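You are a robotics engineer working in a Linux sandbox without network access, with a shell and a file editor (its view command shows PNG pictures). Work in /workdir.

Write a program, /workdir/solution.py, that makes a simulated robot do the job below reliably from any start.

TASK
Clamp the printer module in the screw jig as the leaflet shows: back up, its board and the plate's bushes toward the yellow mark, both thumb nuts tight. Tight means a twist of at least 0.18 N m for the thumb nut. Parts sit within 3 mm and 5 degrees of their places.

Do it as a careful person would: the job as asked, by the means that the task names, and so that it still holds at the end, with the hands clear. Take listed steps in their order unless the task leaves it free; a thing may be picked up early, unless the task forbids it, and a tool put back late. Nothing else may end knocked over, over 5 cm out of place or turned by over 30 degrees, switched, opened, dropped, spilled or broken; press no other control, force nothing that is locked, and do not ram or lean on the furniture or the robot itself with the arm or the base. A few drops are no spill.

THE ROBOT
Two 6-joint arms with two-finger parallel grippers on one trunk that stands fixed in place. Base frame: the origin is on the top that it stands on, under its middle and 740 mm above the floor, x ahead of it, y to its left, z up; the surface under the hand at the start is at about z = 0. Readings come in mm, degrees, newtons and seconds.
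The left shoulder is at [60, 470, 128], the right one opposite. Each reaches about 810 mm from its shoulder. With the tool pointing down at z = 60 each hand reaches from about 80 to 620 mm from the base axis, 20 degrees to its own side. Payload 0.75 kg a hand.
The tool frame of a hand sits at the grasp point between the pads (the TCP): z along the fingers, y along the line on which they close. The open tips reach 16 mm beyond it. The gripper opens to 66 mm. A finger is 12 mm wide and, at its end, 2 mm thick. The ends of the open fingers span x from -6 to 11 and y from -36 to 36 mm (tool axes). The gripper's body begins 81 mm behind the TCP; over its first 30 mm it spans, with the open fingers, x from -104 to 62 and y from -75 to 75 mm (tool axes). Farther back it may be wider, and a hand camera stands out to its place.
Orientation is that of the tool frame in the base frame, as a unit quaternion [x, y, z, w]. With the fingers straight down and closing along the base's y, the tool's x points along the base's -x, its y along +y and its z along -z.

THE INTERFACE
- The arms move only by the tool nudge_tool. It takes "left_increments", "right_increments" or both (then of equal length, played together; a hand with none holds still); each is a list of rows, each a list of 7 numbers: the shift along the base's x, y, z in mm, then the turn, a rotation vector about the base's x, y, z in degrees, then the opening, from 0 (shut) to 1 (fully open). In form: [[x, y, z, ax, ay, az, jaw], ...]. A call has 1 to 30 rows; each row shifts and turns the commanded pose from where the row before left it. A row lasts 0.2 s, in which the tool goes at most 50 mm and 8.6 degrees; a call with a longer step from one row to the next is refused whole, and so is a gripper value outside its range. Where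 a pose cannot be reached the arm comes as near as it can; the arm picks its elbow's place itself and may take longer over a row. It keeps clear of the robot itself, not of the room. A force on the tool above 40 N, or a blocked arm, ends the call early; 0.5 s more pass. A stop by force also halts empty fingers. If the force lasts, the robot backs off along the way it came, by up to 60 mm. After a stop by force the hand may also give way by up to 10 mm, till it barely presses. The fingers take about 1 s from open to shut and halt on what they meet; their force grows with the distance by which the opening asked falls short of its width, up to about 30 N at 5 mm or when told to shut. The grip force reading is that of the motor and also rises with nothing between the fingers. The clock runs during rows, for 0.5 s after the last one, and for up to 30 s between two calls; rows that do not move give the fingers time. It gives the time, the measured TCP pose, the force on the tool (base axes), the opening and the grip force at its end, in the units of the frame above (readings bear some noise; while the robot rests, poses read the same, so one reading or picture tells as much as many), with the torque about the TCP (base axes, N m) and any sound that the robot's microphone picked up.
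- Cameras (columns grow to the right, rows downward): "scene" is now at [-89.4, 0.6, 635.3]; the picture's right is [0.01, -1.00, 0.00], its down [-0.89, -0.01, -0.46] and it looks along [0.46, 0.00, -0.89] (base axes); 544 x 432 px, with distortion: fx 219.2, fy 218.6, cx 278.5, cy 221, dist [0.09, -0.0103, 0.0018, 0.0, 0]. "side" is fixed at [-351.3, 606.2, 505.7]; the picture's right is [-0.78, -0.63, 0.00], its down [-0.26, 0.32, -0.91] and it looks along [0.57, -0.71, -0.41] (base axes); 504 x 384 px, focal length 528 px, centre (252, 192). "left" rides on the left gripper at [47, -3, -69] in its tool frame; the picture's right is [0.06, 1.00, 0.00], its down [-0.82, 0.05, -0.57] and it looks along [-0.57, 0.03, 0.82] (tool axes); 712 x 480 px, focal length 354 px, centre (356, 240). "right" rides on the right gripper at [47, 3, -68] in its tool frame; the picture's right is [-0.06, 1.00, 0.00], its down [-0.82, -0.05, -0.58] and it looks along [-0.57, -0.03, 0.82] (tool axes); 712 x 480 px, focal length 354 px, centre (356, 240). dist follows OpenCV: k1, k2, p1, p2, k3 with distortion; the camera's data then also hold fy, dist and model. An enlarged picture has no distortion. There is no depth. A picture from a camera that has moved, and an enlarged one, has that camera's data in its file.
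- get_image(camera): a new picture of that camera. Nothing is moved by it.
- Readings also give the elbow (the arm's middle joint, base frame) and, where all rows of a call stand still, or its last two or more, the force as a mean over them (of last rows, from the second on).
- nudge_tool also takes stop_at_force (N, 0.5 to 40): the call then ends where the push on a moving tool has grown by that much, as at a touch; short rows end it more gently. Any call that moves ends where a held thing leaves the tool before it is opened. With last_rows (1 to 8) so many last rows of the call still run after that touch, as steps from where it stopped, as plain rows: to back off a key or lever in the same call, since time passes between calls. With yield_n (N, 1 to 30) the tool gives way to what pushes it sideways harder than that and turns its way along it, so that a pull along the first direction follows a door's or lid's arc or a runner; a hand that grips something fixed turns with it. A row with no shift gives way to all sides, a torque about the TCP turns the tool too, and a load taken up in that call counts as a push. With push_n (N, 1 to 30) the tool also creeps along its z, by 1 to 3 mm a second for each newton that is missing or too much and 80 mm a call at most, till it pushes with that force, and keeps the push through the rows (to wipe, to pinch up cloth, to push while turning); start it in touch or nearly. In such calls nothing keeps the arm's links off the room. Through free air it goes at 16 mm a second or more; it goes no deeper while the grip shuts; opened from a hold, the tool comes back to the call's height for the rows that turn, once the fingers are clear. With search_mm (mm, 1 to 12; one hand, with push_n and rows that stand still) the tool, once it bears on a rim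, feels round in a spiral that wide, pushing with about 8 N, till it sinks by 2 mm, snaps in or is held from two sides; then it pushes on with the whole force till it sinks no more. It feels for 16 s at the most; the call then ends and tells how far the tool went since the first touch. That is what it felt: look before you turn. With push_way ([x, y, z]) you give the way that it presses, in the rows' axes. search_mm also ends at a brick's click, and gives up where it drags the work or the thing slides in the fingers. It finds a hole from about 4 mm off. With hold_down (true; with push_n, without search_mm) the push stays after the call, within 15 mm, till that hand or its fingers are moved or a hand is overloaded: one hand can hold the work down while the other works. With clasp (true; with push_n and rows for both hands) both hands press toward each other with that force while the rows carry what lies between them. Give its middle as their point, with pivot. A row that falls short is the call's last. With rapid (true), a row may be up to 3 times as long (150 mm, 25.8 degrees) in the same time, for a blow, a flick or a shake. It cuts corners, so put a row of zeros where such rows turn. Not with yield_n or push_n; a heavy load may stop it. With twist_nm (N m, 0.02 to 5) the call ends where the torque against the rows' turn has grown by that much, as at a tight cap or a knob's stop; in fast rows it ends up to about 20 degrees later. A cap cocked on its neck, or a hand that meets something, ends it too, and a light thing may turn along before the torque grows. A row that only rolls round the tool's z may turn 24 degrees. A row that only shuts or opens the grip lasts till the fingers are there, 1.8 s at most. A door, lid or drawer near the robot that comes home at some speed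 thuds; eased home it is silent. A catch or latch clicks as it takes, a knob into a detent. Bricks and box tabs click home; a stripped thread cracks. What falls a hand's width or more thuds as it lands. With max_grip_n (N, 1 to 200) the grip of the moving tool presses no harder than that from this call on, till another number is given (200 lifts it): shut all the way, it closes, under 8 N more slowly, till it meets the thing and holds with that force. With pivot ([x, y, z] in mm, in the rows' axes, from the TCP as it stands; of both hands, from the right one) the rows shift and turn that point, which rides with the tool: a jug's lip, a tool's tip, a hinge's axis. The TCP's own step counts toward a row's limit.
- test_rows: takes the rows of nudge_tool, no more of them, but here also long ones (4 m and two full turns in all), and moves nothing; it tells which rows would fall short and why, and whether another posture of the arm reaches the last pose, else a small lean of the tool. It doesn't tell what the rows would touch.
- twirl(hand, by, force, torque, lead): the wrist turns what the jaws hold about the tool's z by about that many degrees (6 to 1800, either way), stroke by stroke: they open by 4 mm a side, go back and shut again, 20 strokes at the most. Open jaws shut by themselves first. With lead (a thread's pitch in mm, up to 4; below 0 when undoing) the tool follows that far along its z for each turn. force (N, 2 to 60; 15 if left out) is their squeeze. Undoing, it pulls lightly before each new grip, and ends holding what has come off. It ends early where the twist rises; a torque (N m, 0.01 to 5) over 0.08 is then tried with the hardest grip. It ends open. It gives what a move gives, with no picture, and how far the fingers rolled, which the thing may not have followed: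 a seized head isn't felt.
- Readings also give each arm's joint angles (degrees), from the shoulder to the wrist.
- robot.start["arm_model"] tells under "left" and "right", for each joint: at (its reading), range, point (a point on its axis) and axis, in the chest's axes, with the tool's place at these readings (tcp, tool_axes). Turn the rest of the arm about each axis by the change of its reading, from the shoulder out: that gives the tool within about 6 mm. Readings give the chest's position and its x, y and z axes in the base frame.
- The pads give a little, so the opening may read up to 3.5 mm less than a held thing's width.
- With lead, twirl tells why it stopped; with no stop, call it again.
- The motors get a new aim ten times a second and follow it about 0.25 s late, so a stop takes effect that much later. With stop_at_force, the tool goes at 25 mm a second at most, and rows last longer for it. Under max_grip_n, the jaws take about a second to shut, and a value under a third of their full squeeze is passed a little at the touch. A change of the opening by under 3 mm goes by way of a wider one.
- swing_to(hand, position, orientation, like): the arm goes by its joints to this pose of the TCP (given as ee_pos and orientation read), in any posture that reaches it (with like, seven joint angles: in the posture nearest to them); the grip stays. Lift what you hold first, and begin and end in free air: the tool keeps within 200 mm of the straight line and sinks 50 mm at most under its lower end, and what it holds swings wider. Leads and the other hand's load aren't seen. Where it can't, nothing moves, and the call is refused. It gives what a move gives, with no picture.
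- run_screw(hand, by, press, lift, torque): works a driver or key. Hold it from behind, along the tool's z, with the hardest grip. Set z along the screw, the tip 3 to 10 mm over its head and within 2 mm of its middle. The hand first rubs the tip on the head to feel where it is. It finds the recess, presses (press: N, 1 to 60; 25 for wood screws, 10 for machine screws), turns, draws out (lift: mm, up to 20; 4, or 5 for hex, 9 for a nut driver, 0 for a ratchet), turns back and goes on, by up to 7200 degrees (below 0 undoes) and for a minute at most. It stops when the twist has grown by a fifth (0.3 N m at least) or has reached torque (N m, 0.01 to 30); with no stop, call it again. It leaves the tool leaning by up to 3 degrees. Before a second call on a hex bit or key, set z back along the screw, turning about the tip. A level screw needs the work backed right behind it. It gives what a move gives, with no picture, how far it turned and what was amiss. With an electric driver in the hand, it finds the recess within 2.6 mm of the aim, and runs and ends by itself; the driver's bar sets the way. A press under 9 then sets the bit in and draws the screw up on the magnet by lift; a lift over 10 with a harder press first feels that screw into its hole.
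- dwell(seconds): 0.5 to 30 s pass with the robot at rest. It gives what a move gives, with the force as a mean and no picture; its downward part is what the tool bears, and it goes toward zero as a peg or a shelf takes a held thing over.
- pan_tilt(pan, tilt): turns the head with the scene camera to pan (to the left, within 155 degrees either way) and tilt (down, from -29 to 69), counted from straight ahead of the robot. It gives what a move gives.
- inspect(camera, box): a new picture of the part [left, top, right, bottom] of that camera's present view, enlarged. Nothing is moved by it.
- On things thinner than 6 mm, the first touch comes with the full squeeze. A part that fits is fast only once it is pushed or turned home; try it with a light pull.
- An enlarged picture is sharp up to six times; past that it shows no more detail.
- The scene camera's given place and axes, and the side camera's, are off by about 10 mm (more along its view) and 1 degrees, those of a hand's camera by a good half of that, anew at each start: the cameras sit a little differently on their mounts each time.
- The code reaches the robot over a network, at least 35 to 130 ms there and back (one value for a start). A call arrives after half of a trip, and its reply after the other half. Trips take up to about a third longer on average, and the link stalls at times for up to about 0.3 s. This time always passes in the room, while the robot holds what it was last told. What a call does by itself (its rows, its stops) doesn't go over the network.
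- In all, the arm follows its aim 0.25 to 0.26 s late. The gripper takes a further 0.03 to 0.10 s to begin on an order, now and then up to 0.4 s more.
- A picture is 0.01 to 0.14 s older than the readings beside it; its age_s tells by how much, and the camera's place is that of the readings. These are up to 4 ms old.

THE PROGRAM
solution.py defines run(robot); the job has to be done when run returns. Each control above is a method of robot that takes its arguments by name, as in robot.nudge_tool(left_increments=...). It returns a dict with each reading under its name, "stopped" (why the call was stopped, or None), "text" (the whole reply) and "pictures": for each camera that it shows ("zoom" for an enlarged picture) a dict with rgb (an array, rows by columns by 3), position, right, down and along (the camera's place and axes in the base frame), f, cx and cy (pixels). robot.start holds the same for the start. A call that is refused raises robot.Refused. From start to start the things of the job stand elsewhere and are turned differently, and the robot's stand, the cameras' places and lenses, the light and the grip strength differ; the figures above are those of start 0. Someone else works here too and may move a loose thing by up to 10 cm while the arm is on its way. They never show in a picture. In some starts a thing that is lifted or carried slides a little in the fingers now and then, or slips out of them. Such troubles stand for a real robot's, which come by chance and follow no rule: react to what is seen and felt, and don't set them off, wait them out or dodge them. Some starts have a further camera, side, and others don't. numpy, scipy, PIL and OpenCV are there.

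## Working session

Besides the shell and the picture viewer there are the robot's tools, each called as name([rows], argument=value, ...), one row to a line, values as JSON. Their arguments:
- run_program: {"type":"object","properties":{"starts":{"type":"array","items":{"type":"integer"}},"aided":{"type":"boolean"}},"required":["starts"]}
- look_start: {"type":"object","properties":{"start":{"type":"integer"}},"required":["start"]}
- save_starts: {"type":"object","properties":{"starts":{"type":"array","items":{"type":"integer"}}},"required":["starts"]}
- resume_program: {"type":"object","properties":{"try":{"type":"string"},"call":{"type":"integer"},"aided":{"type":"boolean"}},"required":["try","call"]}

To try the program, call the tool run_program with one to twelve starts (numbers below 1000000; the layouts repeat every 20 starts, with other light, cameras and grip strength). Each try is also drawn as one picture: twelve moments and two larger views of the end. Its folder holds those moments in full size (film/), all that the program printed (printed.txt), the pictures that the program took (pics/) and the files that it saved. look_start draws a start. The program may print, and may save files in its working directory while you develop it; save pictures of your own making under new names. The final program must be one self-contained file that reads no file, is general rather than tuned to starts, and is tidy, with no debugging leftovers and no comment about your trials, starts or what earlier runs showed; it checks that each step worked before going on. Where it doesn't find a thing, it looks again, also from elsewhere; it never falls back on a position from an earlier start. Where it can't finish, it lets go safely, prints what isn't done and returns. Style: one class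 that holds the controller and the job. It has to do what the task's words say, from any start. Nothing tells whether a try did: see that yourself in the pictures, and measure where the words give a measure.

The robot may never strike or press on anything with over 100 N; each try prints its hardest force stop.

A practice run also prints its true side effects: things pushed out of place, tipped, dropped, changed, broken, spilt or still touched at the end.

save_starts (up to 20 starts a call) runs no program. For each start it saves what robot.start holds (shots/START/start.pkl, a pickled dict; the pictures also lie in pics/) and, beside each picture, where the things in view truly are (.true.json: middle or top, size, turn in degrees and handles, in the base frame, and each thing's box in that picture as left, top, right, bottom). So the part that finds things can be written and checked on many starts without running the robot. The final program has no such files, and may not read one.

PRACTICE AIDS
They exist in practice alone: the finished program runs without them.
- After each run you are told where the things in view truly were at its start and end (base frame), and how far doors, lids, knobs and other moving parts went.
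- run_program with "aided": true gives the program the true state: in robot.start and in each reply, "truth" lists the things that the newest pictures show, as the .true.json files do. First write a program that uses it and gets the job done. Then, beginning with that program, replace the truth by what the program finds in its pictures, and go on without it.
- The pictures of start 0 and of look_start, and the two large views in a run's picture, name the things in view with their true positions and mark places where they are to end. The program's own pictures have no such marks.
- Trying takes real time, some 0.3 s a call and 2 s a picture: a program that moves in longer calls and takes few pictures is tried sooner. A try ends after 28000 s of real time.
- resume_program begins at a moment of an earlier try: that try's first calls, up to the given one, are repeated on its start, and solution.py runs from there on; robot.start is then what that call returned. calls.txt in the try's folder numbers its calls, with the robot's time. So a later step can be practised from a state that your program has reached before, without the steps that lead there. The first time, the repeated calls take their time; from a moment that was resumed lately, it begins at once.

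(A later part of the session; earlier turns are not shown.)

```bash
cd /workdir && sed -n 1,430p src/c_job.py
```

```text
# ---------------------------------------------------------------- the controller and the job

HANDS = ("left", "right")
NUTS = ("nut 1", "nut 2")
LOOSE = ("nest", "module", "plate") + NUTS
FRAMES = HANDS + ("head", "left camera", "right camera", "scene camera", "jig", "leaflet") + LOOSE
SLOT = {name: slice(6 * n, 6 * n + 6) for n, name in enumerate(FRAMES)}
PARK = {"left": pose((340, 370, 236)) @ DOWN, "right": pose((340, -370, 236)) @ DOWN}
TRAVEL = 112.0      # height of the TCP that clears the jig with a thing in hand
STROKE = 150.0      # how far the hand rolls to either side when it turns a nut, in degrees
TIGHT = 0.22        # the twist that a nut has to bear, in N m
PITCH = 1.0         # of the studs' thread
RELAY = 4.0         # the cost of a move above which the part is first put down elsewhere
MAST_ROOM = 215.0   # how far from the mast the hand keeps on a long way
ON_TABLE = spread((8, 8, 0.2), (0.1, 0.1, 6))
SHIFTED = spread(4, 6)
SLID = spread((2, 0.3, 2.5), (2.5, 5, 1.5))     # in the tool's axes, about the pads

# By how many degrees friction and sag keep each joint's aim off it after it has turned down, and up.
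LAGS = np.array([[-0.12, -0.47, -0.85, -0.17, -0.25, -0.15], [0.12, -0.12, 0.1, 0.17, 0.25, 0.15]])
SHOULDER_LAG = 0.0042       # more degrees for each mm of reach, when it lifts


def kind_of(name):
    return KINDS[name.split()[0]]


class Job:
    """Keeps one estimate of where the hands, the cameras and the things are, and does the job with it.

    Each frame hangs on a parent by a pose; a hand's unknowns are the errors of its joint readings.
    Every picture corrects them all, by their joint covariance."""

    def __init__(self, robot):
        self.robot, self.reply = robot, robot.start
        self.parent, self.within, self.done, self.tight = {}, {}, {}, set()
        self.tries, self.strains, self.failed = dict.fromkeys(LOOSE, 0), {}, []
        self.doubt = np.zeros((6 * len(FRAMES), 6 * len(FRAMES)))
        self.arms = {hand: self.new_arm(hand) for hand in HANDS}
        self.overview = self.masks = self.move = None
        self.put("head", None, np.eye(4), spread(0, 0))
        self.put("scene camera", "head", np.eye(4), spread(10, 1))
        for hand, arm in self.arms.items():
            self.put(hand + " camera", hand, arm.mount, spread((3.5, 3.5, 7), 0.4))
            self.loosen(hand, np.diag(np.radians([2.5] * 6) ** 2))

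    def new_arm(self, hand):
        start = self.robot.start
        model, chest = start["arm_model"][hand], np.array(start["chest position"])
        axes, tool = np.array(model["axis"])[JOINTS], pose(model["tcp"] + chest)
        tool[:3, :3] = Rotation.from_matrix(np.transpose(model["tool_axes"])).as_matrix()
        lens = prepare(start["pictures"][hand])
        arm = SimpleNamespace(points=np.array(model["point"])[JOINTS] + chest, tool=tool,
                              axes=axes / np.linalg.norm(axes, axis=1)[:, None], rest=np.radians(model["at"])[JOINTS],
                              limits=np.radians(model["range"])[JOINTS], offsets=np.zeros(6), habit=np.zeros((2, 6)),
                              opening=66.0, width=start[hand + "_grip_width"], lens=lens, aim_known=False,
                              calibrated=False, drags=[], mount=inv(self.reading(hand)) @ lens.given)
        arm.angles = arm.aim = solve(arm, self.reading(hand), arm.rest)
        arm.sense = np.sign(chain(arm, arm.angles)[1][5, 5])
        return arm

    # ------------------------------------------------------------ the estimate

    def locate(self, name):
        """A frame's pose in the base frame, and how it moves with the unknowns."""
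        slope = np.zeros((6, len(self.doubt)))
        if name is None:
            return np.eye(4), slope
        if name in HANDS:
            arm = self.arms[name]
            at, slope[:, SLOT[name]] = chain(arm, arm.angles + arm.offsets)
            return at, slope
        at, slope = self.locate(self.parent[name])
        slope = adjoint(inv(self.within[name])) @ slope
        slope[:, SLOT[name]] += np.eye(6)
        return at @ self.within[name], slope

    def between(self, frame, name):
        """The pose of name in frame, and how it moves with the unknowns."""
        (first, first_slope), (second, second_slope) = self.locate(frame), self.locate(name)
        at = inv(first) @ second
        return at, second_slope - adjoint(inv(at)) @ first_slope

    def where(self, name, frame=None):
        return self.between(frame, name)[0]

    def loosen(self, name, doubt):
        self.doubt[SLOT[name], SLOT[name]] += doubt

    def put(self, name, parent, at, doubt):
        """Forgets what was known of a frame and sets it anew."""
        self.parent[name], self.within[name] = parent, at
        self.doubt[SLOT[name]] = self.doubt[:, SLOT[name]] = 0
        self.loosen(name, doubt)

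    def forget(self, name):
        self.parent.pop(name, None)
        self.within.pop(name, None)

    def hang(self, name, parent, doubt):
        """From now on a thing moves with this parent; the change may have shifted it by the doubt."""
        change = np.eye(len(self.doubt))
        at, change[SLOT[name]] = self.between(parent, name)
        self.parent[name], self.within[name] = parent, at
        self.doubt = change @ self.doubt @ change.T
        self.loosen(name, doubt)

    def expect(self, frame, name):
        """Where name should be seen in frame, the doubt about that, and the gain for what is seen."""
        at, slope = self.between(frame, name)
        doubt = slope @ self.doubt @ slope.T + spread(0.15, 0.12)
        return at, doubt, self.doubt @ slope.T @ np.linalg.inv(doubt), slope

    def learn(self, frame, name, seen):
        """Takes in a fit of name in frame."""
        guess, doubt, gain, slope = self.expect(frame, name)
        shift = slope @ gain @ np.linalg.solve(np.linalg.inv(doubt) + seen.info, seen.pull)
        for _ in range(3):
            at, _, step_gain, _ = self.expect(frame, name)
            step = step_gain @ twist(inv(at) @ guess @ pose(shift[:3], shift[3:]))
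            for hand, arm in self.arms.items():
                arm.offsets = arm.offsets + step[SLOT[hand]]
            for other in self.within:
                self.within[other] = self.within[other] @ pose(step[SLOT[other]][:3], step[SLOT[other]][3:])
        _, doubt, gain, _ = self.expect(frame, name)
        self.doubt -= gain @ (doubt - np.linalg.inv(np.linalg.inv(doubt) + seen.info)) @ gain.T
        self.doubt = (self.doubt + self.doubt.T) / 2

    # ------------------------------------------------------------ seeing

    def model(self, name):
        if name in HANDS:
            return fingers(self.arms[name].width)
        return LEAFLET if name == "leaflet" else kind_of(name).model

    def picture(self, camera, part=None):
        """A new view from a camera, or of a part of its picture, enlarged."""
        if part is None:
            view = prepare(self.robot.get_image(camera=camera)["pictures"][camera])
        else:
            view = prepare(self.robot.inspect(camera=camera, box=[int(edge) for edge in part])["pictures"]["zoom"])
        view.camera = camera + " camera"
        if camera == "scene":
            self.within["head"] = view.given
        return view

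    def examine(self, view, name, slack=0):
        """The fit of a thing in a view, near where it is expected; slack is a further doubt about its pose."""
        guess, doubt = self.expect(view.camera, name)[:2]
        doubt = doubt + spread(0.6, 0.5) + slack
        near = [other for other in HANDS + ("jig",) + LOOSE if other != name and (
            view.camera == other + " camera"
            or other in self.within and np.linalg.norm(self.where(other, name)[:3, 3]) < 200)]
        model, others = self.model(name), [(self.model(other), self.where(other, view.camera)) for other in near]
        seen = fit(view, model, guess, doubt, others, reach=6, start=rough(view, model, guess, doubt, others))
        miss = twist(inv(guess) @ seen.at)
        seen.surprise = np.sqrt(miss @ np.linalg.solve(doubt, miss))
        seen.good = seen.support > 0.55 and seen.count >= 16 and seen.surprise < 7
        return seen

    def sight(self, view, name):
        """Whether the view shows a thing about where it is expected; if so, the estimate takes it in."""
        seen = self.examine(view, name)
        if seen.good:
            self.learn(view.camera, name, seen)
        return seen.good

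    def follow_up(self, view, name, slack=SHIFTED):
        """Whether the view shows a thing where it is expected or, if that fits clearly better, within the slack."""
        seen = self.examine(view, name)
        shifted = seen if seen.good and seen.support > 0.92 else self.examine(view, name, slack)
        if shifted.good and shifted.support > seen.good * seen.support + 0.06:
            self.loosen(name, slack)
            seen = shifted
        if seen.good:
            self.learn(view.camera, name, seen)
        return seen.good

    def close_view(self, point):
        """An enlarged view from the head of what is round a point."""
        x, y = project(self.overview, apply(self.where(None, "scene camera"), point))
        half = np.array([1.26, 1]) * 125 * self.overview.f / np.linalg.norm(point - self.where("head")[:3, 3])
        x, y = np.clip((x, y), half, self.overview.size - half)
        return self.picture("scene", (x - half[0], y - half[1], x + half[0], y + half[1]))

    def guesses(self, name, view, spot, tumbled):
        """The likeliest poses of a thing at a spot, each with its doubt: upright on the table, or lying anyhow."""
        camera, model = self.where("scene camera"), self.model(name)
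        if not tumbled:
            return [(at, ON_TABLE) for at in matches(view, camera, model, spot, UPRIGHT, 0)[:4]]
        at_jig = np.all(np.abs(apply(self.where(None, "jig"), spot)[:2]) < 125)
        found = []
        for floor in (4, 40) if at_jig else (0,):
            for at in matches(view, camera, model, spot, TUMBLED, floor)[:10]:
                eye = np.r_[(inv(at) @ camera)[:3, 3], 0, 0, 0]
                found.append((at, spread(4, 9) + np.outer(eye, eye) * (0.025 if at_jig else 0.008) ** 2))
        return found

    def find(self, name, last):
        """Finds a thing among the patches of its colour in the overview, or round where it last was."""
        kind, views = kind_of(name), {}
        twins = [self.where(other)[:3, 3] for other in self.within if name in NUTS and other in NUTS]
        spots = [(x, y, 10) for x, y, _ in patches(self.masks, kind.colour, kind.size)] + last
        best = SimpleNamespace(rating=0.55, guess=None)
        for tumbled in (False, True) if "jig" in self.within else (False,):
            for spot in spots:
                if best.rating > 0.78:
                    break
                if spot not in views:
                    views[spot] = self.close_view(np.array(spot))
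                for guess, doubt in self.guesses(name, views[spot], np.array(spot), tumbled):
                    self.put(name, None, guess, doubt)
                    seen = self.examine(views[spot], name)
                    at = self.where("scene camera") @ seen.at
                    rating = seen.support - tumbled * (0.08 + 0.02 * (1 - at[2, 2]))
                    if seen.good and rating > best.rating and all(
                            np.linalg.norm(twin - at[:3, 3]) > 20 for twin in twins):
                        best = SimpleNamespace(rating=rating, guess=guess, doubt=doubt, seen=seen)
        if best.guess is None:
            self.forget(name)
            return False
        self.put(name, None, best.guess, best.doubt)
        self.learn("scene camera", name, best.seen)
        return True

    def look_round(self, pan=0, tilt=60):
        """With the hands out of the way, takes an overview of the table."""
        for hand in HANDS:
            self.park(hand)
        self.call("pan_tilt", pan=pan, tilt=tilt)
        self.overview = self.picture("scene")
        self.masks = table_colours(self.overview, self.where("scene camera"))
        for x, y, turn in patches(self.masks, "white", (20, 400), front=True)[:1]:
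            self.put("leaflet", None, level(x, y, 0, turn), spread(0, 0))

    def survey(self):
        """Finds the jig and the parts that are not yet in it, from other angles if need be."""
        names = ["jig"] * ("jig" not in self.within) + [name for name in LOOSE if name not in self.done]
        last = {name: [tuple(self.where(name)[:3, 3] * (1, 1, 0))] if name in self.within else [] for name in names}
        for name in names:
            self.forget(name)
        for pan, tilt in ((0, 60), (25, 55), (-25, 55), (0, 69)):
            self.look_round(pan, tilt)
            names = [name for name in names if not self.find(name, last[name])]
            if not names:
                break

    def calibrate(self, hand):
        """Learns from the look of the fingers how the hand's camera really sits."""
        arm = self.arms[hand]
        for opening in (20, 66):
            self.grip(hand, opening)
            arm.calibrated |= self.sight(self.picture(hand), hand)

    # ------------------------------------------------------------ moving

    def reading(self, hand):
        at = pose(self.reply[hand + "_ee_pos"])
        at[:3, :3] = Rotation.from_quat(self.reply[hand + "_orientation"]).as_matrix()
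        return at

    def call(self, control, **arguments):
        """Works a control and takes in the readings; the farther an arm has gone, the less its errors are known."""
        self.reply = getattr(self.robot, control)(**arguments)
        for hand, arm in self.arms.items():
            moved = twist(inv(chain(arm, arm.angles)[0]) @ self.reading(hand))
            drift = 0.2 ** 2 * np.linalg.norm(moved[:3]) / 100 + 0.1 ** 2 * np.linalg.norm(moved[3:])
            self.loosen(hand, np.eye(6) * np.radians(1) ** 2 * drift)
            read = np.radians(self.reply[hand + "_joint angles"])[JOINTS]
            angles = solve(arm, self.reading(hand), read)
            arm.angles, arm.width = read if angles is None else angles, self.reply[hand + "_grip_width"]
        return self.reply

    def posture(self, hand, target, bend=27):
        """The joint readings with which the tool truly is at the target, or None if that is out of easy reach."""
        arm = self.arms[hand]
        angles = solve(arm, target, arm.rest)
        if angles is None:
            return None
        angles = angles - arm.offsets
        within = np.all(np.abs(angles - arm.limits.mean(1)) < np.ptp(arm.limits, axis=1) / 2 - np.radians(5))
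        return angles if within and angles[2] > np.radians(bend) and abs(angles[3]) < 1.3 else None

    def lags(self, hand, angles):
        """How far each joint's aim is off it after it has turned down, and after it has turned up."""
        arm, lags = self.arms[hand], LAGS.copy()
        wrist = apply(chain(arm, angles)[0] @ inv(arm.tool), arm.points[4])
        lags[0, 1] -= SHOULDER_LAG * np.hypot(*(wrist - arm.points[1])[:2])
        return np.radians(lags) + arm.habit

    def nudge(self, hand, rows, aim, **options):
        """Plays rows that lead the arm's aim to these joint angles. Whether nothing stopped them."""
        arm = self.arms[hand]
        for first in range(0, len(rows), 30):
            part = [[*row, arm.opening / 66] for row in rows[first:first + 30]]
            reply = self.call("nudge_tool", **{hand + "_increments": part}, **options)
            arm.aim_known &= not reply["stopped"] and "out of reach" not in reply["text"]
            if reply["stopped"]:
                arm.aim = arm.angles
                return False
        arm.aim = aim
        return True

    def drive(self, hand, aims):
        """Leads the arm's aim through these joint angles, a row each or as many as it takes."""
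        arm, rows = self.arms[hand], []
        poses = [chain(arm, angles)[0] for angles in [arm.aim] + aims]
        for a, b in zip(poses, poses[1:]):
            row = np.r_[b[:3, 3] - a[:3, 3], np.degrees(a[:3, :3] @ twist(inv(a) @ b)[3:])]
            parts = int(max(np.linalg.norm(row[:3]) / 48, np.linalg.norm(row[3:]) / 8.4)) + 1
            rows += [row / parts] * parts
        if not self.nudge(hand, rows, aims[-1]):
            raise RuntimeError(f"the {hand} arm was stopped")

    def follow(self, hand, path, free=True):
        """Leads the joints along a path, each aimed ahead by its lag; moves in free air refine the lags."""
        arm, aims, each = self.arms[hand], [], np.arange(6)
        last, lag, way, run = arm.angles, arm.aim - arm.angles, np.zeros(6, int), np.zeros(6)
        for angles in path:
            moves, up = np.abs(angles - last) > np.radians(0.06), (angles > last).astype(int)
            run = np.where(moves, run * (up == way) + np.abs(angles - last), run)
            way, last = np.where(moves, up, way), np.where(moves, angles, last)
            lag = np.where(run > 0, self.lags(hand, angles)[way, each], lag)
            aims.append(angles + lag)
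        self.drive(hand, aims + aims[-1:])
        if free and arm.aim_known:
            short = np.clip(path[-1] - arm.angles, -0.006, 0.006)
            arm.habit[way, each] += 0.4 * short * np.minimum(1, run / np.radians(0.5))

    def step(self, hand, target, speed=35, free=True):
        """One move toward a true pose, straight but for a bow round the mast. Gives what is left to go."""
        arm, want = self.arms[hand], self.posture(hand, target, bend=16)
        if want is None:
            raise RuntimeError(f"the {hand} hand cannot reach where it has to go")
        if not arm.aim_known and self.where(hand)[2, 3] > TRAVEL - 12:
            self.renew_aim(hand)
        start, miss, path = arm.angles, want - arm.angles, []
        ends = [chain(arm, angles)[0][:3, 3] for angles in (start, want)]
        length, radii = np.linalg.norm(ends[1] - ends[0]), [np.hypot(*end[:2]) for end in ends]
        rows = int(1.5 * max(length / speed, np.degrees(np.abs(miss).max()) / 7)) + 2
        for share in (1 - np.cos(np.linspace(0, np.pi, rows + 1)[1:])) / 2:
            at = chain(arm, start + share * miss)[0]
            at[:3, 3] = ends[0] + share * (ends[1] - ends[0])
            room = np.interp(share, (0, 1), radii) + 0.3 * max(0, length - 100) * np.sin(np.pi * share)
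            at[:2, 3] *= max(1, min(room, MAST_ROOM) / np.hypot(*at[:2, 3]))
            angles = solve(arm, at, start + share * miss)
            path.append(start + share * miss if angles is None else angles)
        self.follow(hand, path, free)
        return self.left_to(hand, target)

    def left_to(self, hand, target):
        """The shift and the turn, in the base's axes, from the finger tips to where the target puts them."""
        at = self.where(hand)
        return np.r_[apply(target, TIP) - apply(at, TIP), np.degrees(at[:3, :3] @ twist(inv(at) @ target)[3:])]

    def go(self, hand, target, within=1.0, tries=4, speed=35):
        """Moves straight to a true pose, again and again until the hand is within so many mm, or a little above."""
        for n in range(tries + 1):
            left = self.left_to(hand, target)
            miss = np.linalg.norm(left * (1, 1, 0.4 if left[2] < 0 else 1, 0.6, 0.6, 0.8))
            if miss < within or n == tries:
                break
            self.step(hand, target, speed)
        if miss > within + 5 and tries > 1:
            self.arms[hand].aim_known = False
            raise RuntimeError(f"the {hand} hand does not get where it has to go")

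    def rise(self, hand):
        """Draws the hand straight up, slowly at first, to a height that clears everything."""
        for up, speed in ((20, 8), (TRAVEL, 35)):
            at = self.where(hand)
            if at[2, 3] < TRAVEL - 5:
                self.step(hand, self.feasible(hand, raised(at, min(up, TRAVEL - at[2, 3]))), speed)

    def travel(self, hand, target, within=3.0):
        """Goes to a true pose by way of a height that clears the things on the table, and renews its aim there."""
        if np.linalg.norm(self.left_to(hand, target)[[0, 1, 5]]) > 25:
            self.rise(hand)
            self.arms[hand].aim_known = False
            if target[2, 3] < TRAVEL - 5:
                self.go(hand, self.feasible(hand, raised(target, TRAVEL - target[2, 3])), 6, 2)
        self.go(hand, target, within)

    def park(self, hand):
        if np.linalg.norm(self.left_to(hand, PARK[hand])[:3]) > 60:
            self.travel(hand, PARK[hand], 10)

    def renew_aim(self, hand):
        """Swings the arm to where it is, which makes its aim known."""
        arm = self.arms[hand]
        aim = arm.angles + self.lags(hand, arm.angles).mean(0)
        at = chain(arm, aim)[0]
        with suppress(self.robot.Refused):
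            self.call("swing_to", hand=hand, position=at[:3, 3].tolist(), like=self.reply[hand + "_joint angles"],
                      orientation=Rotation.from_matrix(at[:3, :3]).as_quat().tolist())
            arm.aim_known, arm.habit = not self.reply["stopped"], arm.habit - arm.habit.mean(0) / 2
            arm.aim = aim if arm.aim_known else arm.angles
            if not arm.aim_known:
                raise RuntimeError(f"the {hand} arm was stopped")

    def feasible(self, hand, target):
        """The target, leaning toward the shoulder as far as is needed to reach it."""
        toward = self.arms[hand].points[1] - target[:3, 3]
        axis = np.cross((0, 0, 1), toward) / np.hypot(*toward[:2])
        for lean in np.radians(np.arange(0, 41, 4)):
            at = pose(target[:3, 3]) @ pose(turn=axis * lean) @ pose(-target[:3, 3]) @ target
            if self.posture(hand, at) is not None:
                return at
        return target

    def grip(self, hand, opening):
        arm = self.arms[hand]
        arm.opening = float(np.clip(opening, 0, 66))
        self.drive(hand, [arm.aim] * 2)

    def jog(self, hand, turn):
        """Turns single joints a little while friction holds the others; one that has stuck is pulled on harder."""
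        arm = self.arms[hand]
        (down, up), lag = self.lags(hand, arm.angles), arm.aim - arm.angles
        lag = np.where(turn > 0, np.maximum(lag, up), np.where(turn < 0, np.minimum(lag, down), (down + up) / 2))
        self.drive(hand, [arm.angles + lag + share * turn for share in (0.3, 0.7, 1, 1)])

    def wound(self, hand):
        """How far the hand's aim is rolled about its z, in degrees."""
        return self.arms[hand].sense * np.degrees(self.arms[hand].aim[5])

    def roll(self, hand, to, pace, **options):
        """Rolls the hand about its z, by so many degrees a row, till it is wound so far. Whether it got there."""
```

```bash
cd /workdir && sed -n 431,860p src/c_job.py
```

```text
        arm, by = self.arms[hand], to - self.wound(hand)
        rows = int(abs(by) / pace) + 1
        row = np.r_[0, 0, 0, chain(arm, arm.aim)[0][:3, 2] * by / rows]
        return self.nudge(hand, [row] * rows, np.r_[arm.aim[:5], arm.sense * np.radians(to)], **options)

    def ease(self, hand):
        """Takes the strain off the joints, which their friction then holds where they are."""
        arm = self.arms[hand]
        self.drive(hand, [arm.angles + self.lags(hand, arm.angles).mean(0)] * 2)

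    # ------------------------------------------------------------ planning

    def clearance(self, target, opening, without):
        """How far the hand at this pose stays from everything but this thing."""
        points = apply(target, hand_points(opening))
        gaps = [gap_to(self.model(name), apply(inv(self.where(name)), points)) for name in ("jig", "leaflet") + LOOSE
                if name in self.within and name != without]
        return min(gaps + [gap_to(ROBOT, points), points[:, 2].min() + 3])

    def strain(self, hand, target, opening, without):
        """A cost for working at this pose: it grows with a straight elbow, a wound-up wrist and things nearby."""
        key = hand, opening, without, tuple(target.round(3).flat)
        if key not in self.strains:
            gap = self.clearance(target, opening, without)
            low = self.posture(hand, target) if gap > -6 else None
            high = None if low is None else self.posture(hand, target @ pose((0, 0, -28)), 20)
            self.strains[key] = np.inf if high is None else (
                max(0, 55 - np.degrees(min(low[2], high[2]))) / 10 + (low[5] / 2.4) ** 4 + max(0, 8 - gap) ** 2 / 20)
        return self.strains[key]

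    def plan(self, name, at, frame, places, options):
        """The cheapest move that takes a thing from this pose to one of the places in the frame."""
        kind, base, best = kind_of(name), self.where(frame), SimpleNamespace(cost=np.inf)
        for hand in HANDS:
            for grasp, cost in options:
                cost += sum(move.hand == hand and move.grasp is grasp for move in self.failed)
                if cost < best.cost:
                    cost += self.strain(hand, at @ grasp, kind.opening, name)
                for place in places:
                    if cost >= best.cost:
                        break
                    total = cost + self.strain(hand, base @ place @ grasp, kind.width + 6, name) * (1.5 if frame else 1)
                    if total < best.cost:
                        best = SimpleNamespace(cost=total, hand=hand, name=name, grasp=grasp, frame=frame, place=place)
        return best

    def spots(self, name):
        """Poses for a thing on free mat, where both hands reach best."""
        mat = cv2.medianBlur(self.masks["mat"].astype(np.uint8), 5)
        free = cv2.distanceTransform(mat, cv2.DIST_L2, 5) * GRID > np.hypot(*kind_of(name).size) / 2 + 18
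        reach = np.max([np.linalg.norm(TABLE - arm.points[1, :2], axis=2) for arm in self.arms.values()], 0)
        reach[~free | (np.linalg.norm(TABLE, axis=2) < 125)] = np.inf
        found = []
        while len(found) < 3 and np.isfinite(reach.min()):
            found.append(TABLE[np.unravel_index(reach.argmin(), reach.shape)])
            reach[np.linalg.norm(TABLE - found[-1], axis=2) < 50] = np.inf
        return [level(*spot, 0, turn) for spot in found for turn in range(0, 360, 45)]

    def next_move(self):
        """The move that brings the next part to the jig, or first to where a hand can take it there."""
        left = [name for name in LOOSE if name not in self.done]
        kind, self.strains = kind_of(left[0]), {}
        if left[0] in NUTS:
            studs = [[stud @ level(0, 0, 0, turn) for turn in range(0, 360, 30)] for stud in kind.places
                     if all(stud[0, 3] != place[0, 3] for place in self.done.values())]
            choices = [list(zip(order, studs)) for order in (left, left[::-1])[:len(left)]]
        else:
            choices = [[(left[0], kind.places)]]
        for name in ["jig"] + [name for name, _ in choices[0]]:
            if name not in self.within:
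                raise RuntimeError(f"the {name} is not to be seen")
        plans = [[(self.plan(name, self.where(name), "jig", places, kind.grasps), name, places)
                  for name, places in choice] for choice in choices]
        direct, name, places = min(min(plans, key=lambda plan: sum(min(move.cost, 2 * RELAY) for move, _, _ in plan)),
                                   key=lambda entry: entry[0].cost)
        if direct.cost < RELAY:
            return direct
        self.look_round()
        spots = self.spots(name)
        onward = [self.plan(name, spot, "jig", places, kind.grasps).cost for spot in spots]
        spots = [spot for spot, cost in zip(spots, onward) if cost < min(min(onward) + 1, direct.cost - RELAY / 2)]
        relay = self.plan(name, self.where(name), None, spots, kind.grasps + kind.lifts)
        if min(relay.cost, direct.cost) > 4 * RELAY:
            raise RuntimeError(f"no hand can take the {name} to the jig")
        return relay if relay.cost + RELAY / 2 < direct.cost else direct

    # ------------------------------------------------------------ handling

    def above(self, move, height, back=0.0):
        """The tool's pose on its way to a grasp, so far from it and so far to the camera's side."""
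        aside = kind_of(move.name).slant * min(height, 26)
        return self.where(move.name) @ pose((0, aside, 0)) @ move.grasp @ pose((back, 0, -height))

    def look_over(self, move):
        """Brings the open hand down toward a thing, looking at it on the way."""
        hand, name = move.hand, move.name
        self.park(HANDS[hand == "left"])
        self.arms[hand].opening, self.move = kind_of(name).opening, move
        for height, back in ((130, 35), (65, 20), (30, 0)):
            target = self.feasible(hand, self.above(move, height, back))
            (self.go if height < 100 else self.travel)(hand, target, 1.5 + height / 25)
            view = self.picture(hand)
            if not self.follow_up(view, name):
                raise RuntimeError(f"the {name} is not where it was")
            if np.linalg.norm(self.where(name, "jig")[:2, 3]) < 80:
                self.sight(view, "jig")

    def pick(self, move):
        """Takes the thing that the hand is over, and lifts it a little."""
        hand, name = move.hand, move.name
        self.go(hand, self.above(move, 25), 1.4, 3, 15)
        target = self.above(move, 0)
        for allowed in (6, 3.5, 3.5):
            left = self.step(hand, target, 8, free=False)
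            if left[2] < -allowed:
                raise RuntimeError(f"the fingers do not get round the {name}")
            if np.linalg.norm(left[:3] * (1, 1, 0.5)) < 1.5:
                break
        self.ease(hand)
        move.origin = self.where(name)
        self.hang(name, hand, spread(1.2, 1.5))
        self.grip(hand, 0)
        self.go(hand, raised(self.where(hand), 25), 3, 1, 12)
        self.check_hold(move, self.picture(hand))

    def holds(self, move):
        """Whether the fingers have shut on something as wide as the thing."""
        arm = self.arms[move.hand]
        return arm.opening == 0 and abs(arm.width - kind_of(move.name).width) < 7

    def check_hold(self, move, view):
        """Makes sure that the thing is still in the hand; the estimate follows it if it has slid."""
        self.loosen(move.name, spread(0.3, 0.4))
        pads = adjoint(self.where(move.hand, move.name) @ pose(TIP * 0.6))
        slacks = pads @ SLID @ pads.T, SHIFTED
        if not (self.holds(move) and any(self.follow_up(view, move.name, slack) for slack in slacks)):
            raise RuntimeError(f"the {move.name} is not in the hand as it should be")

    def look_down(self, move):
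        """A look at the held thing and the jig; the nest hides the jig but for a stud that shows in its hole."""
        view = self.picture(move.hand)
        self.check_hold(move, view)
        self.sight(view, "jig")
        if "plate" in self.done:
            self.sight(view, "plate")
        if move.name == "nest" and self.height(move) < STUD_TOP - BED:
            near = np.array([np.copysign(STUD, self.where(move.hand, "jig")[0, 3]), 0, STUD_TOP])
            seen = stud_top(view, self.where("jig", view.camera), near)
            if seen.good:
                self.learn(view.camera, "jig", seen)

    def over(self, move, up=0.0, across=(0, 0)):
        """The tool's pose that brings the held thing above its place."""
        return raised(self.where(move.frame) @ move.place @ self.where(move.hand, move.name), up, across)

    def height(self, move):
        return self.where(move.name, move.frame)[2, 3] - move.place[2, 3]

    def lookouts(self, move, up):
        """Two shifts from above a thing's place from which the camera sees most of the jig past the held thing."""
        hand, rated = move.hand, []
        mount = self.where(hand + " camera", hand)
        others = [(self.model(hand), inv(mount)), (self.model(move.name), self.where(move.name, hand + " camera"))]
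        for across in [(reach * np.cos(a), reach * np.sin(a)) for reach in (40, 80) for a in np.arange(8) * np.pi / 4]:
            at = self.over(move, up, across)
            if self.posture(hand, at) is not None and self.clearance(at, 66, move.name) > 8:
                fixed = [(self.model(other), inv(at @ mount) @ self.where(other)) for other in self.done]
                line = outline(self.arms[hand].lens, JIG, inv(at @ mount) @ self.where("jig"), others + fixed, step=12)
                extent = np.linalg.det(np.cov(line.points[:, :2].T)) ** 0.25 if len(line.points) > 8 else 0
                rated.append((len(line.points) * extent / (1 + np.hypot(*across) / 200), across))
        rated = [across for _, across in sorted(rated, reverse=True)]
        return [a for a in rated if np.hypot(*np.subtract(a, rated[0])) > 60][:1] + rated[:1]

    def approach(self, move):
        """Brings the held thing over its place in the jig, by way of looks from around it."""
        up = max(STUD_TOP + 16 - move.place[2, 3], 26)
        for n, across in enumerate(self.lookouts(move, up) + [(0, 0)]):
            (self.go if n else self.travel)(move.hand, self.feasible(move.hand, self.over(move, up, across)), 4)
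            self.look_down(move)

    def trim(self, move, up, shift):
        """Turns the wrist's joints till the shoulder alone will bring the held thing to this height over its place."""
        last, share = np.zeros(3), np.ones(3)
        for _ in range(8):
            at, slope = self.between(move.frame, move.name)
            miss = twist(inv(at) @ raised(move.place, up, shift)) * (1, 1, 1, 1, 1, move.name not in NUTS)
            turn = np.linalg.solve(slope[[0, 1, 2, 5], SLOT[move.hand]][:, [1, 3, 4, 5]], miss[[0, 1, 2, 5]])[1:]
            turn *= np.abs(turn) > np.radians((0.11, 0.1, 0.25))
            if not turn.any():
                break
            last, share = turn, np.where(turn * last < 0, share / 2, share)
            self.jog(move.hand, np.r_[0, 0, 0, share * turn])

    def dip(self, move, by):
        """Lowers the held thing a little by the shoulder alone, or lifts it."""
        self.jog(move.hand, np.eye(6)[1] * by / -self.locate(move.name)[1][2, SLOT[move.hand]][1])

    def lower(self, move, up, push=1.0):
        """Lowers the held thing to this height. Whether it got there before the shoulder's aim led by push degrees."""
        arm = self.arms[move.hand]
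        for _ in range(14):
            gap, aside = self.height(move) - up, (self.where(move.name, move.frame) - move.place)[:2, 3]
            strain = (arm.aim - arm.angles - self.lags(move.hand, arm.angles)[1])[1]
            if gap < 0.5 or strain > np.radians(push) or np.hypot(*aside) > 6:
                break
            self.dip(move, min(gap + 0.5, 4))
        return gap < 0.5

    def seat(self, move):
        """Lowers the held thing straight till it bears on its place."""
        height = self.height(move)
        for up in np.linspace(height, 2, int(height / 8) + 2)[1:] if height > 4 else ():
            if self.step(move.hand, self.over(move, up), 8, free=False)[2] < -5:
                break
        self.lower(move, -5)

    def slide_in(self, move):
        """Lowers the held thing past the rim and on to its place. Whether it got there."""
        if not self.lower(move, kind_of(move.name).entry - 3.5):
            return False
        self.seat(move)
        return self.height(move) < 3

    def catch_thread(self, move):
        """Sets the held nut on its stud and turns it. Whether it then holds against a light pull."""
        self.lower(move, kind_of(move.name).entry + 2)
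        self.lower(move, kind_of(move.name).entry - 3.5, push=0.3)
        self.roll(move.hand, STROKE, 12, twist_nm=TIGHT)
        height = self.height(move)
        self.dip(move, -7)
        return self.holds(move) and self.height(move) < height + 2.5

    def insert(self, move):
        """Leads the held thing into its place; where it meets a rim, lifts it, looks again and tries beside."""
        entry = kind_of(move.name).entry
        for shift in [(0, 0)] * 3 + [(0.8 * np.cos(a), 0.8 * np.sin(a)) for a in np.arange(4) * 2.4]:
            self.go(move.hand, self.over(move, entry + 5), 1.6, 3, 15)
            self.look_down(move)
            self.trim(move, entry, shift)
            if (self.catch_thread if move.name in NUTS else self.slide_in)(move):
                return
            self.ease(move.hand)
        raise RuntimeError(f"the {move.name} does not go into its place")

    def stroke(self, move):
        """Takes a nut on its stud afresh and turns it on. Whether it has come tight."""
        hand, name = move.hand, move.name
        self.grip(hand, 41)
        self.roll(hand, -STROKE, 20, twist_nm=TIGHT)
        for up in (0,) if self.arms[hand].aim_known else (TRAVEL - move.place[2, 3] - 22, 20, 0):
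            view = self.picture(hand)
            for other in ("jig", "plate", name):
                self.sight(view, other)
            at = self.where(hand, "jig")
            turn = np.degrees(np.arctan2(-at[1, 0], -at[0, 0]))
            target = level(*move.place[:2, 3], move.place[2, 3] + max(self.height(move), 0) + 22 + up, turn) @ DOWN
            self.go(hand, self.feasible(hand, self.where("jig") @ target), 2 + up / 5, 3, 10)
        self.ease(hand)
        self.grip(hand, 0)
        if not self.holds(move):
            del self.done[name]
            raise RuntimeError(f"the {name} is not on its stud")
        start = self.wound(hand)
        stopped = not self.roll(hand, STROKE, 12, twist_nm=TIGHT)
        self.within[name] = raised(self.within[name], PITCH * (start - self.wound(hand)) / 360)
        self.loosen(name, spread((0, 0, 0.3), 0))
        if not stopped:
            self.arms[hand].drags.append(self.twisting(hand))
        tight = stopped and self.height(move) < 2 and self.bears_twist(move)
        self.ease(hand)
        return tight

    def twisting(self, hand):
        """The torque with which the hand turns clockwise, its own friction included."""
        return -self.reading(hand)[:3, 2] @ self.reply[hand + "_torque"]

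    def bears_twist(self, move):
        """Whether the held nut stands up to a slow further turn, beyond the drag felt while it ran free."""
        for _ in range(4):
            self.roll(move.hand, self.wound(move.hand) + 5, 3)
            if self.twisting(move.hand) > TIGHT + np.mean(self.arms[move.hand].drags or [0.1]):
                return True
        return False

    def tighten(self, move):
        """Runs a nut that is on its thread down, stroke by stroke, till it is tight."""
        for _ in range(12):
            if self.stroke(move):
                self.tight.add(move.name)
                break
        self.grip(move.hand, kind_of(move.name).opening)
        self.rise(move.hand)
        if move.name not in self.tight:
            raise RuntimeError(f"the {move.name} does not come tight")

    def release(self, move):
        """Eases off, opens and draws the hand up."""
        self.ease(move.hand)
        self.hang(move.name, move.frame, spread(0.7, 0.7))
        self.grip(move.hand, kind_of(move.name).opening)
        self.rise(move.hand)

    def set_down(self, move):
        """Puts the held thing on the table."""
        self.travel(move.hand, self.feasible(move.hand, self.over(move, 25)))
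        self.seat(move)
        self.release(move)
        at = self.where(move.name)
        self.put(move.name, None, level(*at[:2, 3], 0, np.degrees(np.arctan2(at[1, 0], at[0, 0]))), ON_TABLE)

    def accept(self, name):
        """Whether a part sits well within the allowance of a place of its own; if so, it counts as done."""
        allowed = min(1.4 + 0.4 * self.tries[name], 2.8)
        for place in kind_of(name).places if name not in NUTS else ():
            off = twist(inv(place) @ self.where(name, "jig"))
            if np.hypot(*off[:2]) < allowed and off[2] < 2.8 and np.degrees(np.linalg.norm(off[3:])) < 1.6 * allowed:
                self.hang(name, "jig", spread(0, 0))
                self.done[name] = place
        return name in self.done

    def install(self, move):
        """Puts the held part in its place in the jig, and looks at how it sits."""
        hand, name = move.hand, move.name
        self.approach(move)
        self.insert(move)
        self.release(move)
        self.tries[name] += 1
        view = self.picture(hand)
        self.sight(view, "jig")
        self.loosen(name, spread((1.5, 1.5, 1), (1, 1, 2)))
        if not self.follow_up(view, name):
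            raise RuntimeError(f"the {name} is not to be seen in its place")
        self.accept(name)

    def screw_on(self, move):
        """Starts the held nut on its stud, with the wrist wound back, and tightens it."""
        arm = self.arms[move.hand]
        wound = arm.sense * np.degrees(solve(arm, self.over(move), arm.rest)[5])
        move.place = move.place @ level(0, 0, 0, wound + 100)
        self.approach(move)
        self.insert(move)
        self.ease(move.hand)
        height = kind_of(move.name).entry - 1.7
        self.put(move.name, "jig", raised(move.place, height), spread((0.2, 0.2, 0.5), 0.3))
        self.done[move.name] = move.place
        self.tighten(move)

    # ------------------------------------------------------------ the job

    def let_go(self):
        """After a setback: puts a held thing down on the table, and frees the hand."""
        move = self.move
        if move is None:
            return
        if self.parent.get(move.name) == move.hand and self.holds(move):
            self.rise(move.hand)
            grasp, self.strains = self.where(move.hand, move.name), {}
            flat = abs(move.origin[2, 3]) < 3 and move.origin[2, 2] > 0.998
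            move.frame, move.place = None, move.origin if flat else min(
                self.spots(move.name) + [move.origin], key=lambda at: self.strain(move.hand, at @ grasp, 66, move.name))
            self.set_down(move)
        else:
            self.ease(move.hand)
            self.grip(move.hand, kind_of(move.name).opening)
            self.rise(move.hand)

    def advance(self):
        """Does the next step of the job."""
        if any(name in self.done and name not in self.tight for name in NUTS):
            move = self.move
            at = self.where("jig") @ move.place @ move.grasp
            self.travel(move.hand, self.feasible(move.hand, raised(at, TRAVEL - at[2, 3])), 6)
            self.arms[move.hand].aim_known = False
            self.tighten(move)
            return
        move = self.next_move()
        self.look_over(move)
        if self.accept(move.name):
            self.rise(move.hand)
            return
        self.pick(move)
        (self.set_down if move.frame is None else self.screw_on if move.name in NUTS else self.install)(move)

    def review(self):
        """With the hands clear, looks over the jig. Gives what is not done."""
        undone = [f"the {name} is not in the jig" for name in LOOSE if name not in self.done]
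        undone += [f"the {name} is not tight" for name in NUTS if name in self.done and name not in self.tight]
        try:
            self.let_go()
            self.look_round()
        except (RuntimeError, self.robot.Refused) as trouble:
            return undone + [f"the hands may not be clear: {trouble}"]
        if self.done:
            view = self.close_view(apply(self.where("jig"), (0, 0, 30)))
            self.sight(view, "jig")
            showing = [name for name in self.done if name != "module" or "plate" not in self.done]
            undone += [f"the {name} is not to be seen in its place" for name in showing if not self.sight(view, name)]
        return undone

    def work(self):
        """Does step after step; after a setback it frees the hand, looks round again and goes on."""
        setbacks, upset = 0, True
        for _ in range(40):
            if len(self.tight) == len(NUTS) or setbacks == 12:
                break
            try:
                if upset:
                    self.let_go()
                    self.survey()
                for hand in [hand for hand in HANDS if not self.arms[hand].calibrated]:
                    self.calibrate(hand)
                self.advance()
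                upset = False
            except (RuntimeError, self.robot.Refused) as trouble:
                print("Setback:", trouble)
                setbacks, upset = setbacks + 1, True
                self.failed += [self.move] if self.move else []
        undone = self.review()
        print("Not done: " + "; ".join(undone) if undone else "The module is clamped and both nuts are tight.")


def run(robot):
    Job(robot).work()
```

```bash
cd /workdir && cat src/z_dev.py; cat build.sh; cat w/ov.py
```

```text
# ================================================================ development only
import pickle, time, traceback
np.set_printoptions(precision=2, suppress=True, linewidth=200)
DEG = np.array([1, 1, 1, 57.3, 57.3, 57.3])


NOTES = DEV = None
import builtins


def print(*a, **k):
    if a and a[0] == "Setback:":
        DEV.note("TROUBLE", *a[1:])
    else:
        builtins.print(*a, **k)


_stud_top = stud_top


def stud_top(view, at, middle):
    s = _stud_top(view, at, middle)
    DEV.note("  stud", s.good, np.linalg.lstsq(s.info[:2, :2], s.pull[:2], rcond=None)[0])
    return s


class Dev(Job):
    def __init__(self, robot):
        global NOTES, DEV
        NOTES, DEV = open("notes.txt", "w"), self
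        self.log, self.fits, self.npic, self.ncall, self.truth = [], [], 0, 0, robot.start.get("truth")
        super().__init__(robot)

    def note(self, *a):
        print("[%d|%.0f]" % (self.ncall, self.reply["t"]), *[round(float(x), 2) if isinstance(x, (float, np.floating)) else x for x in a], file=NOTES, flush=True)

    def call(self, control, **k):
        self.ncall += 1
        r = super().call(control, **k)
        self.log.append(dict(n=self.ncall, name=control, k=k, r={a: b for a, b in r.items() if a != "pictures"}))
        if r["stopped"]:
            self.note("STOPPED", r["stopped"])
        extra = [l for l in r["text"].split("\n") if not l.startswith(("left_", "right_", "left joints", "right joints", "chest", "head", "t:", "stop"))]
        if extra:
            self.note(control, extra)
        return r

    def picture(self, camera, part=None):
        self.ncall += 1
        get = self.robot.get_image if part is None else self.robot.inspect
        def spy(**k):
            r = get(**k)
            self.truth = r.get("truth", self.truth)
            return r
        robot, self.robot = self.robot, SimpleNamespace(get_image=spy, inspect=spy)
        try:
            v = super().picture(camera, part)
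        finally:
            self.robot = robot
        v.truth = self.truth
        v.n = self.ncall
        cv2.imwrite("v%03d.jpg" % v.n, v.rgb[..., ::-1].round().astype(np.uint8), [1, 97])
        return v

    def examine(self, view, name, slack=0):
        guess, doubt = self.expect(view.camera, name)[:2]
        s = super().examine(view, name, slack)
        self.fits.append(dict(n=view.n, name=name, camera=view.camera, f=view.f, centre=view.centre, given=view.given, guess=guess, doubt=doubt, seen=s,
                              frames={o: self.where(o, view.camera) for o in list(self.within) + list(HANDS) + [None]}, parent=dict(self.parent),
                              widths={h: a.width for h, a in self.arms.items()}))
        self.fits[-1]["truth"] = view.truth
        if view.camera != "scene camera" or name in self.done or name == "jig" and "nest" in self.done:
            self.note("  see" + "+" * (np.ndim(slack) > 0), name, view.camera[0], "sup", s.support, "n", s.count, "sur", s.surprise, twist(inv(guess) @ s.at) * DEG, "" if s.good else "BAD")
        return s

    def find(self, name, last):
        t, k = time.time(), len(self.fits)
        ok = super().find(name, last)
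        sups = sorted([(round(float(f["seen"].support), 2), f["n"]) for f in self.fits[k:]], reverse=True)
        at = self.where(name) if ok else np.eye(4)
        self.note("FIND", name, ok, at[:3, 3], "tilt %.0f" % np.degrees(np.arccos(min(1, at[2, 2]))), len(sups), sups[:3], "%.1fs" % (time.time() - t), "true", self.true(name.split()[0].replace("nest", "nest")) if name != "module" else [x for x in self.true("module")])
        return ok

    def step(self, hand, target, speed=35, free=True):
        before = self.left_to(hand, target)
        left = super().step(hand, target, speed, free)
        if VERBOSE:
            a = self.arms[hand]
            self.note("    step", hand[0], "%.1f" % np.linalg.norm(before[:3]), "left", left, "lag", np.degrees(a.aim - a.angles), "F", self.reply[hand + "_contact_force"])
        return left

    def nudge(self, hand, rows, aim, **k):
        a = self.arms[hand]; q0, aim0 = a.angles, a.aim
        ok = super().nudge(hand, rows, aim, **k)
        self.log[-1].update(hand=hand, q0=q0, aim0=aim0, q=a.angles, aim=a.aim, habit=a.habit.copy(), opts=k)
        return ok

    def off(self, move):
        return twist(inv(move.place) @ self.where(move.name, move.frame)) * DEG

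    def jog(self, hand, turn):
        super().jog(hand, turn)
        arm = self.arms[hand]
        strain = (arm.aim - arm.angles - self.lags(hand, arm.angles)[1])[1]
        self.note("    dip " if turn[1] else "    trim", np.degrees(turn[[1, 3, 4, 5]]), "->", self.off(self.move), np.degrees(strain), self.reply[hand + "_contact_force"])

    def slide_in(self, move):
        ok = super().slide_in(move)
        self.note("  slid in" if ok else "blocked", self.off(move))
        return ok

    def catch_thread(self, move):
        ok = super().catch_thread(move)
        self.note("  caught" if ok else "blocked", self.off(move))
        return ok

    def twisting(self, hand):
        t = super().twisting(hand)
        self.note("  twist", t, self.height(self.move))
        return t

    def accept(self, name):
        ok = super().accept(name)
        if self.tries[name] and name not in NUTS:
            self.note("placed", name, ok, min([twist(inv(p) @ self.where(name, "jig")) * DEG for p in kind_of(name).places], key=np.linalg.norm))
        return ok

    def true(self, what=""):
        return [(t["name"].split()[-1], t["centre"], t["yaw"], t["tilt"]) for t in self.truth or () if t["name"].split()[-1] in what.split()]

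    def look_down(self, move):
        super().look_down(move)
        self.note("  true", self.true(move.name.split()[0]), "est", self.where(move.name)[:3, 3], "off", self.off(move))

    def grip(self, hand, opening):
        super().grip(hand, opening)
        self.note("grip", hand, opening, "->", self.arms[hand].width, self.reply[hand + "_finger_force"])

    def next_move(self):
        t = time.time()
        m = super().next_move()
        self.note("PLAN", m.name, self.where(m.name)[:3, 3], m.hand, "cost", m.cost, "grasp", m.grasp[:3, 3], m.grasp[:3, 0], "to", m.frame, m.place[:3, 3], "%.1fs" % (time.time() - t))
        return m

    def finish(self):
        print("troubles", [l.split("TROUBLE")[1].strip() for l in open("notes.txt") if "TROUBLE" in l])
        for h, a in self.arms.items():
            self.note(h, "offsets", np.degrees(a.offsets), "mount", twist(inv(a.mount) @ self.within[h + " camera"]) * DEG)
        pickle.dump(dict(log=self.log, fits=self.fits), open("log.pkl", "wb"))


VERBOSE = True


def run(robot):
    job = Dev(robot)
    try:
        job.work()
    except Exception:
        traceback.print_exc()
        print(traceback.format_exc())
    job.finish()
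#!/bin/sh
cd /workdir
cat src/a_vis.py src/b_things.py src/c_job.py > final.py
if [ "$1" = final ]; then cp final.py solution.py; else cat final.py src/z_dev.py $1 > solution.py; fi
python3 -c "import solution"
"""usage: ov.py RUN cols width n:name ...   (refit=1 to refit with the present code)"""
import sys,pickle,glob,os; sys.path.insert(0,'.'); sys.path.insert(0,'w')
import solution as S, numpy as np, cv2
from types import SimpleNamespace as N
from mont import mont
def load(run):
    d=glob.glob(f'/workdir/runs/{run}*')[0]; L=pickle.load(open(d+'/log.pkl','rb')); L['dir']=d; return L
def view(L,f):
    rgb=cv2.imread('%s/v%03d.jpg'%(L['dir'],f['n']))[...,::-1].astype(np.float32)
    return N(rgb=rgb,tints=S.tint(rgb),f=f['f'],centre=f['centre'],size=np.array(rgb.shape[1::-1]),given=f['given'])
def model(f,name): return S.fingers(f['widths'][name]) if name in S.HANDS else S.KINDS[name.split()[0]].model
def others(f):
    fr=f['frames']; return [(model(f,o),fr[o]) for o in S.HANDS+('jig',)+S.LOOSE if o!=f['name'] and o in fr and (f['camera']==o+' camera' or o not in S.HANDS and np.linalg.norm(fr[o][:3,3]-fr[f['name']][:3,3])<200)]
def draw(v,r,crop=True,txt='',m=None,o=()):
    if m is not None:
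        r.line=S.outline(v,m,r.at,o)
        if len(r.line.points): t,r.found=S.borders(v,r.line,r.at,2.5); r.miss=np.linalg.norm(t-S.project(v,S.apply(r.at,r.line.points)),axis=1)
        else: del r.line
    k=3; im=cv2.resize(np.ascontiguousarray(v.rgb[...,::-1]).astype(np.uint8),None,fx=k,fy=k,interpolation=cv2.INTER_CUBIC)
    if hasattr(r,'line'):
        px=S.project(v,S.apply(r.at,r.line.points))
        for p,ok in zip(px,r.found&(np.abs(r.miss)<1.5)): cv2.circle(im,tuple(np.round(((p+0.5)*k-0.5)*16).astype(int).tolist()),30,(0,255,0) if ok else (255,0,255),-1,cv2.LINE_AA,4)
        if crop:
            c=(px.max(0)+px.min(0))/2*k; h=max(np.ptp(px[:,0])*0.75,np.ptp(px[:,1]))*k*0.6+30; h=min(h,240*k)
            im=cv2.getRectSubPix(im,(int(h*2.66),int(h*2)),tuple(np.clip(c,(h*1.33,h),np.array(im.shape[1::-1])-(h*1.33,h))))
    im=cv2.resize(im,(800,int(800*im.shape[0]/im.shape[1])),interpolation=cv2.INTER_AREA); cv2.putText(im,txt,(5,22),0,0.8,(255,0,255),2)
    return im
if __name__=='__main__':
    L=load(sys.argv[1]); ims=[]
    for a in sys.argv[4:]:
        n,name=a.split(':'); f=max([f for f in L['fits'] if f['n']==int(n) and f['name'].startswith(name)],key=lambda f:f['seen'].support); v=view(L,f); r=f['seen']
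        if os.environ.get('refit'):
            m=model(f,f['name']); r=S.fit(v,m,f['guess'],f['doubt'],others(f),reach=6,start=S.rough(v,m,f['guess'],f['doubt'],others(f)))
        ims.append(draw(v,r,txt='%s %.2f'%(a,r.support),m=model(f,f['name']),o=others(f)))
    mont(ims,'w/m.png',int(sys.argv[2]),int(sys.argv[3]))
```

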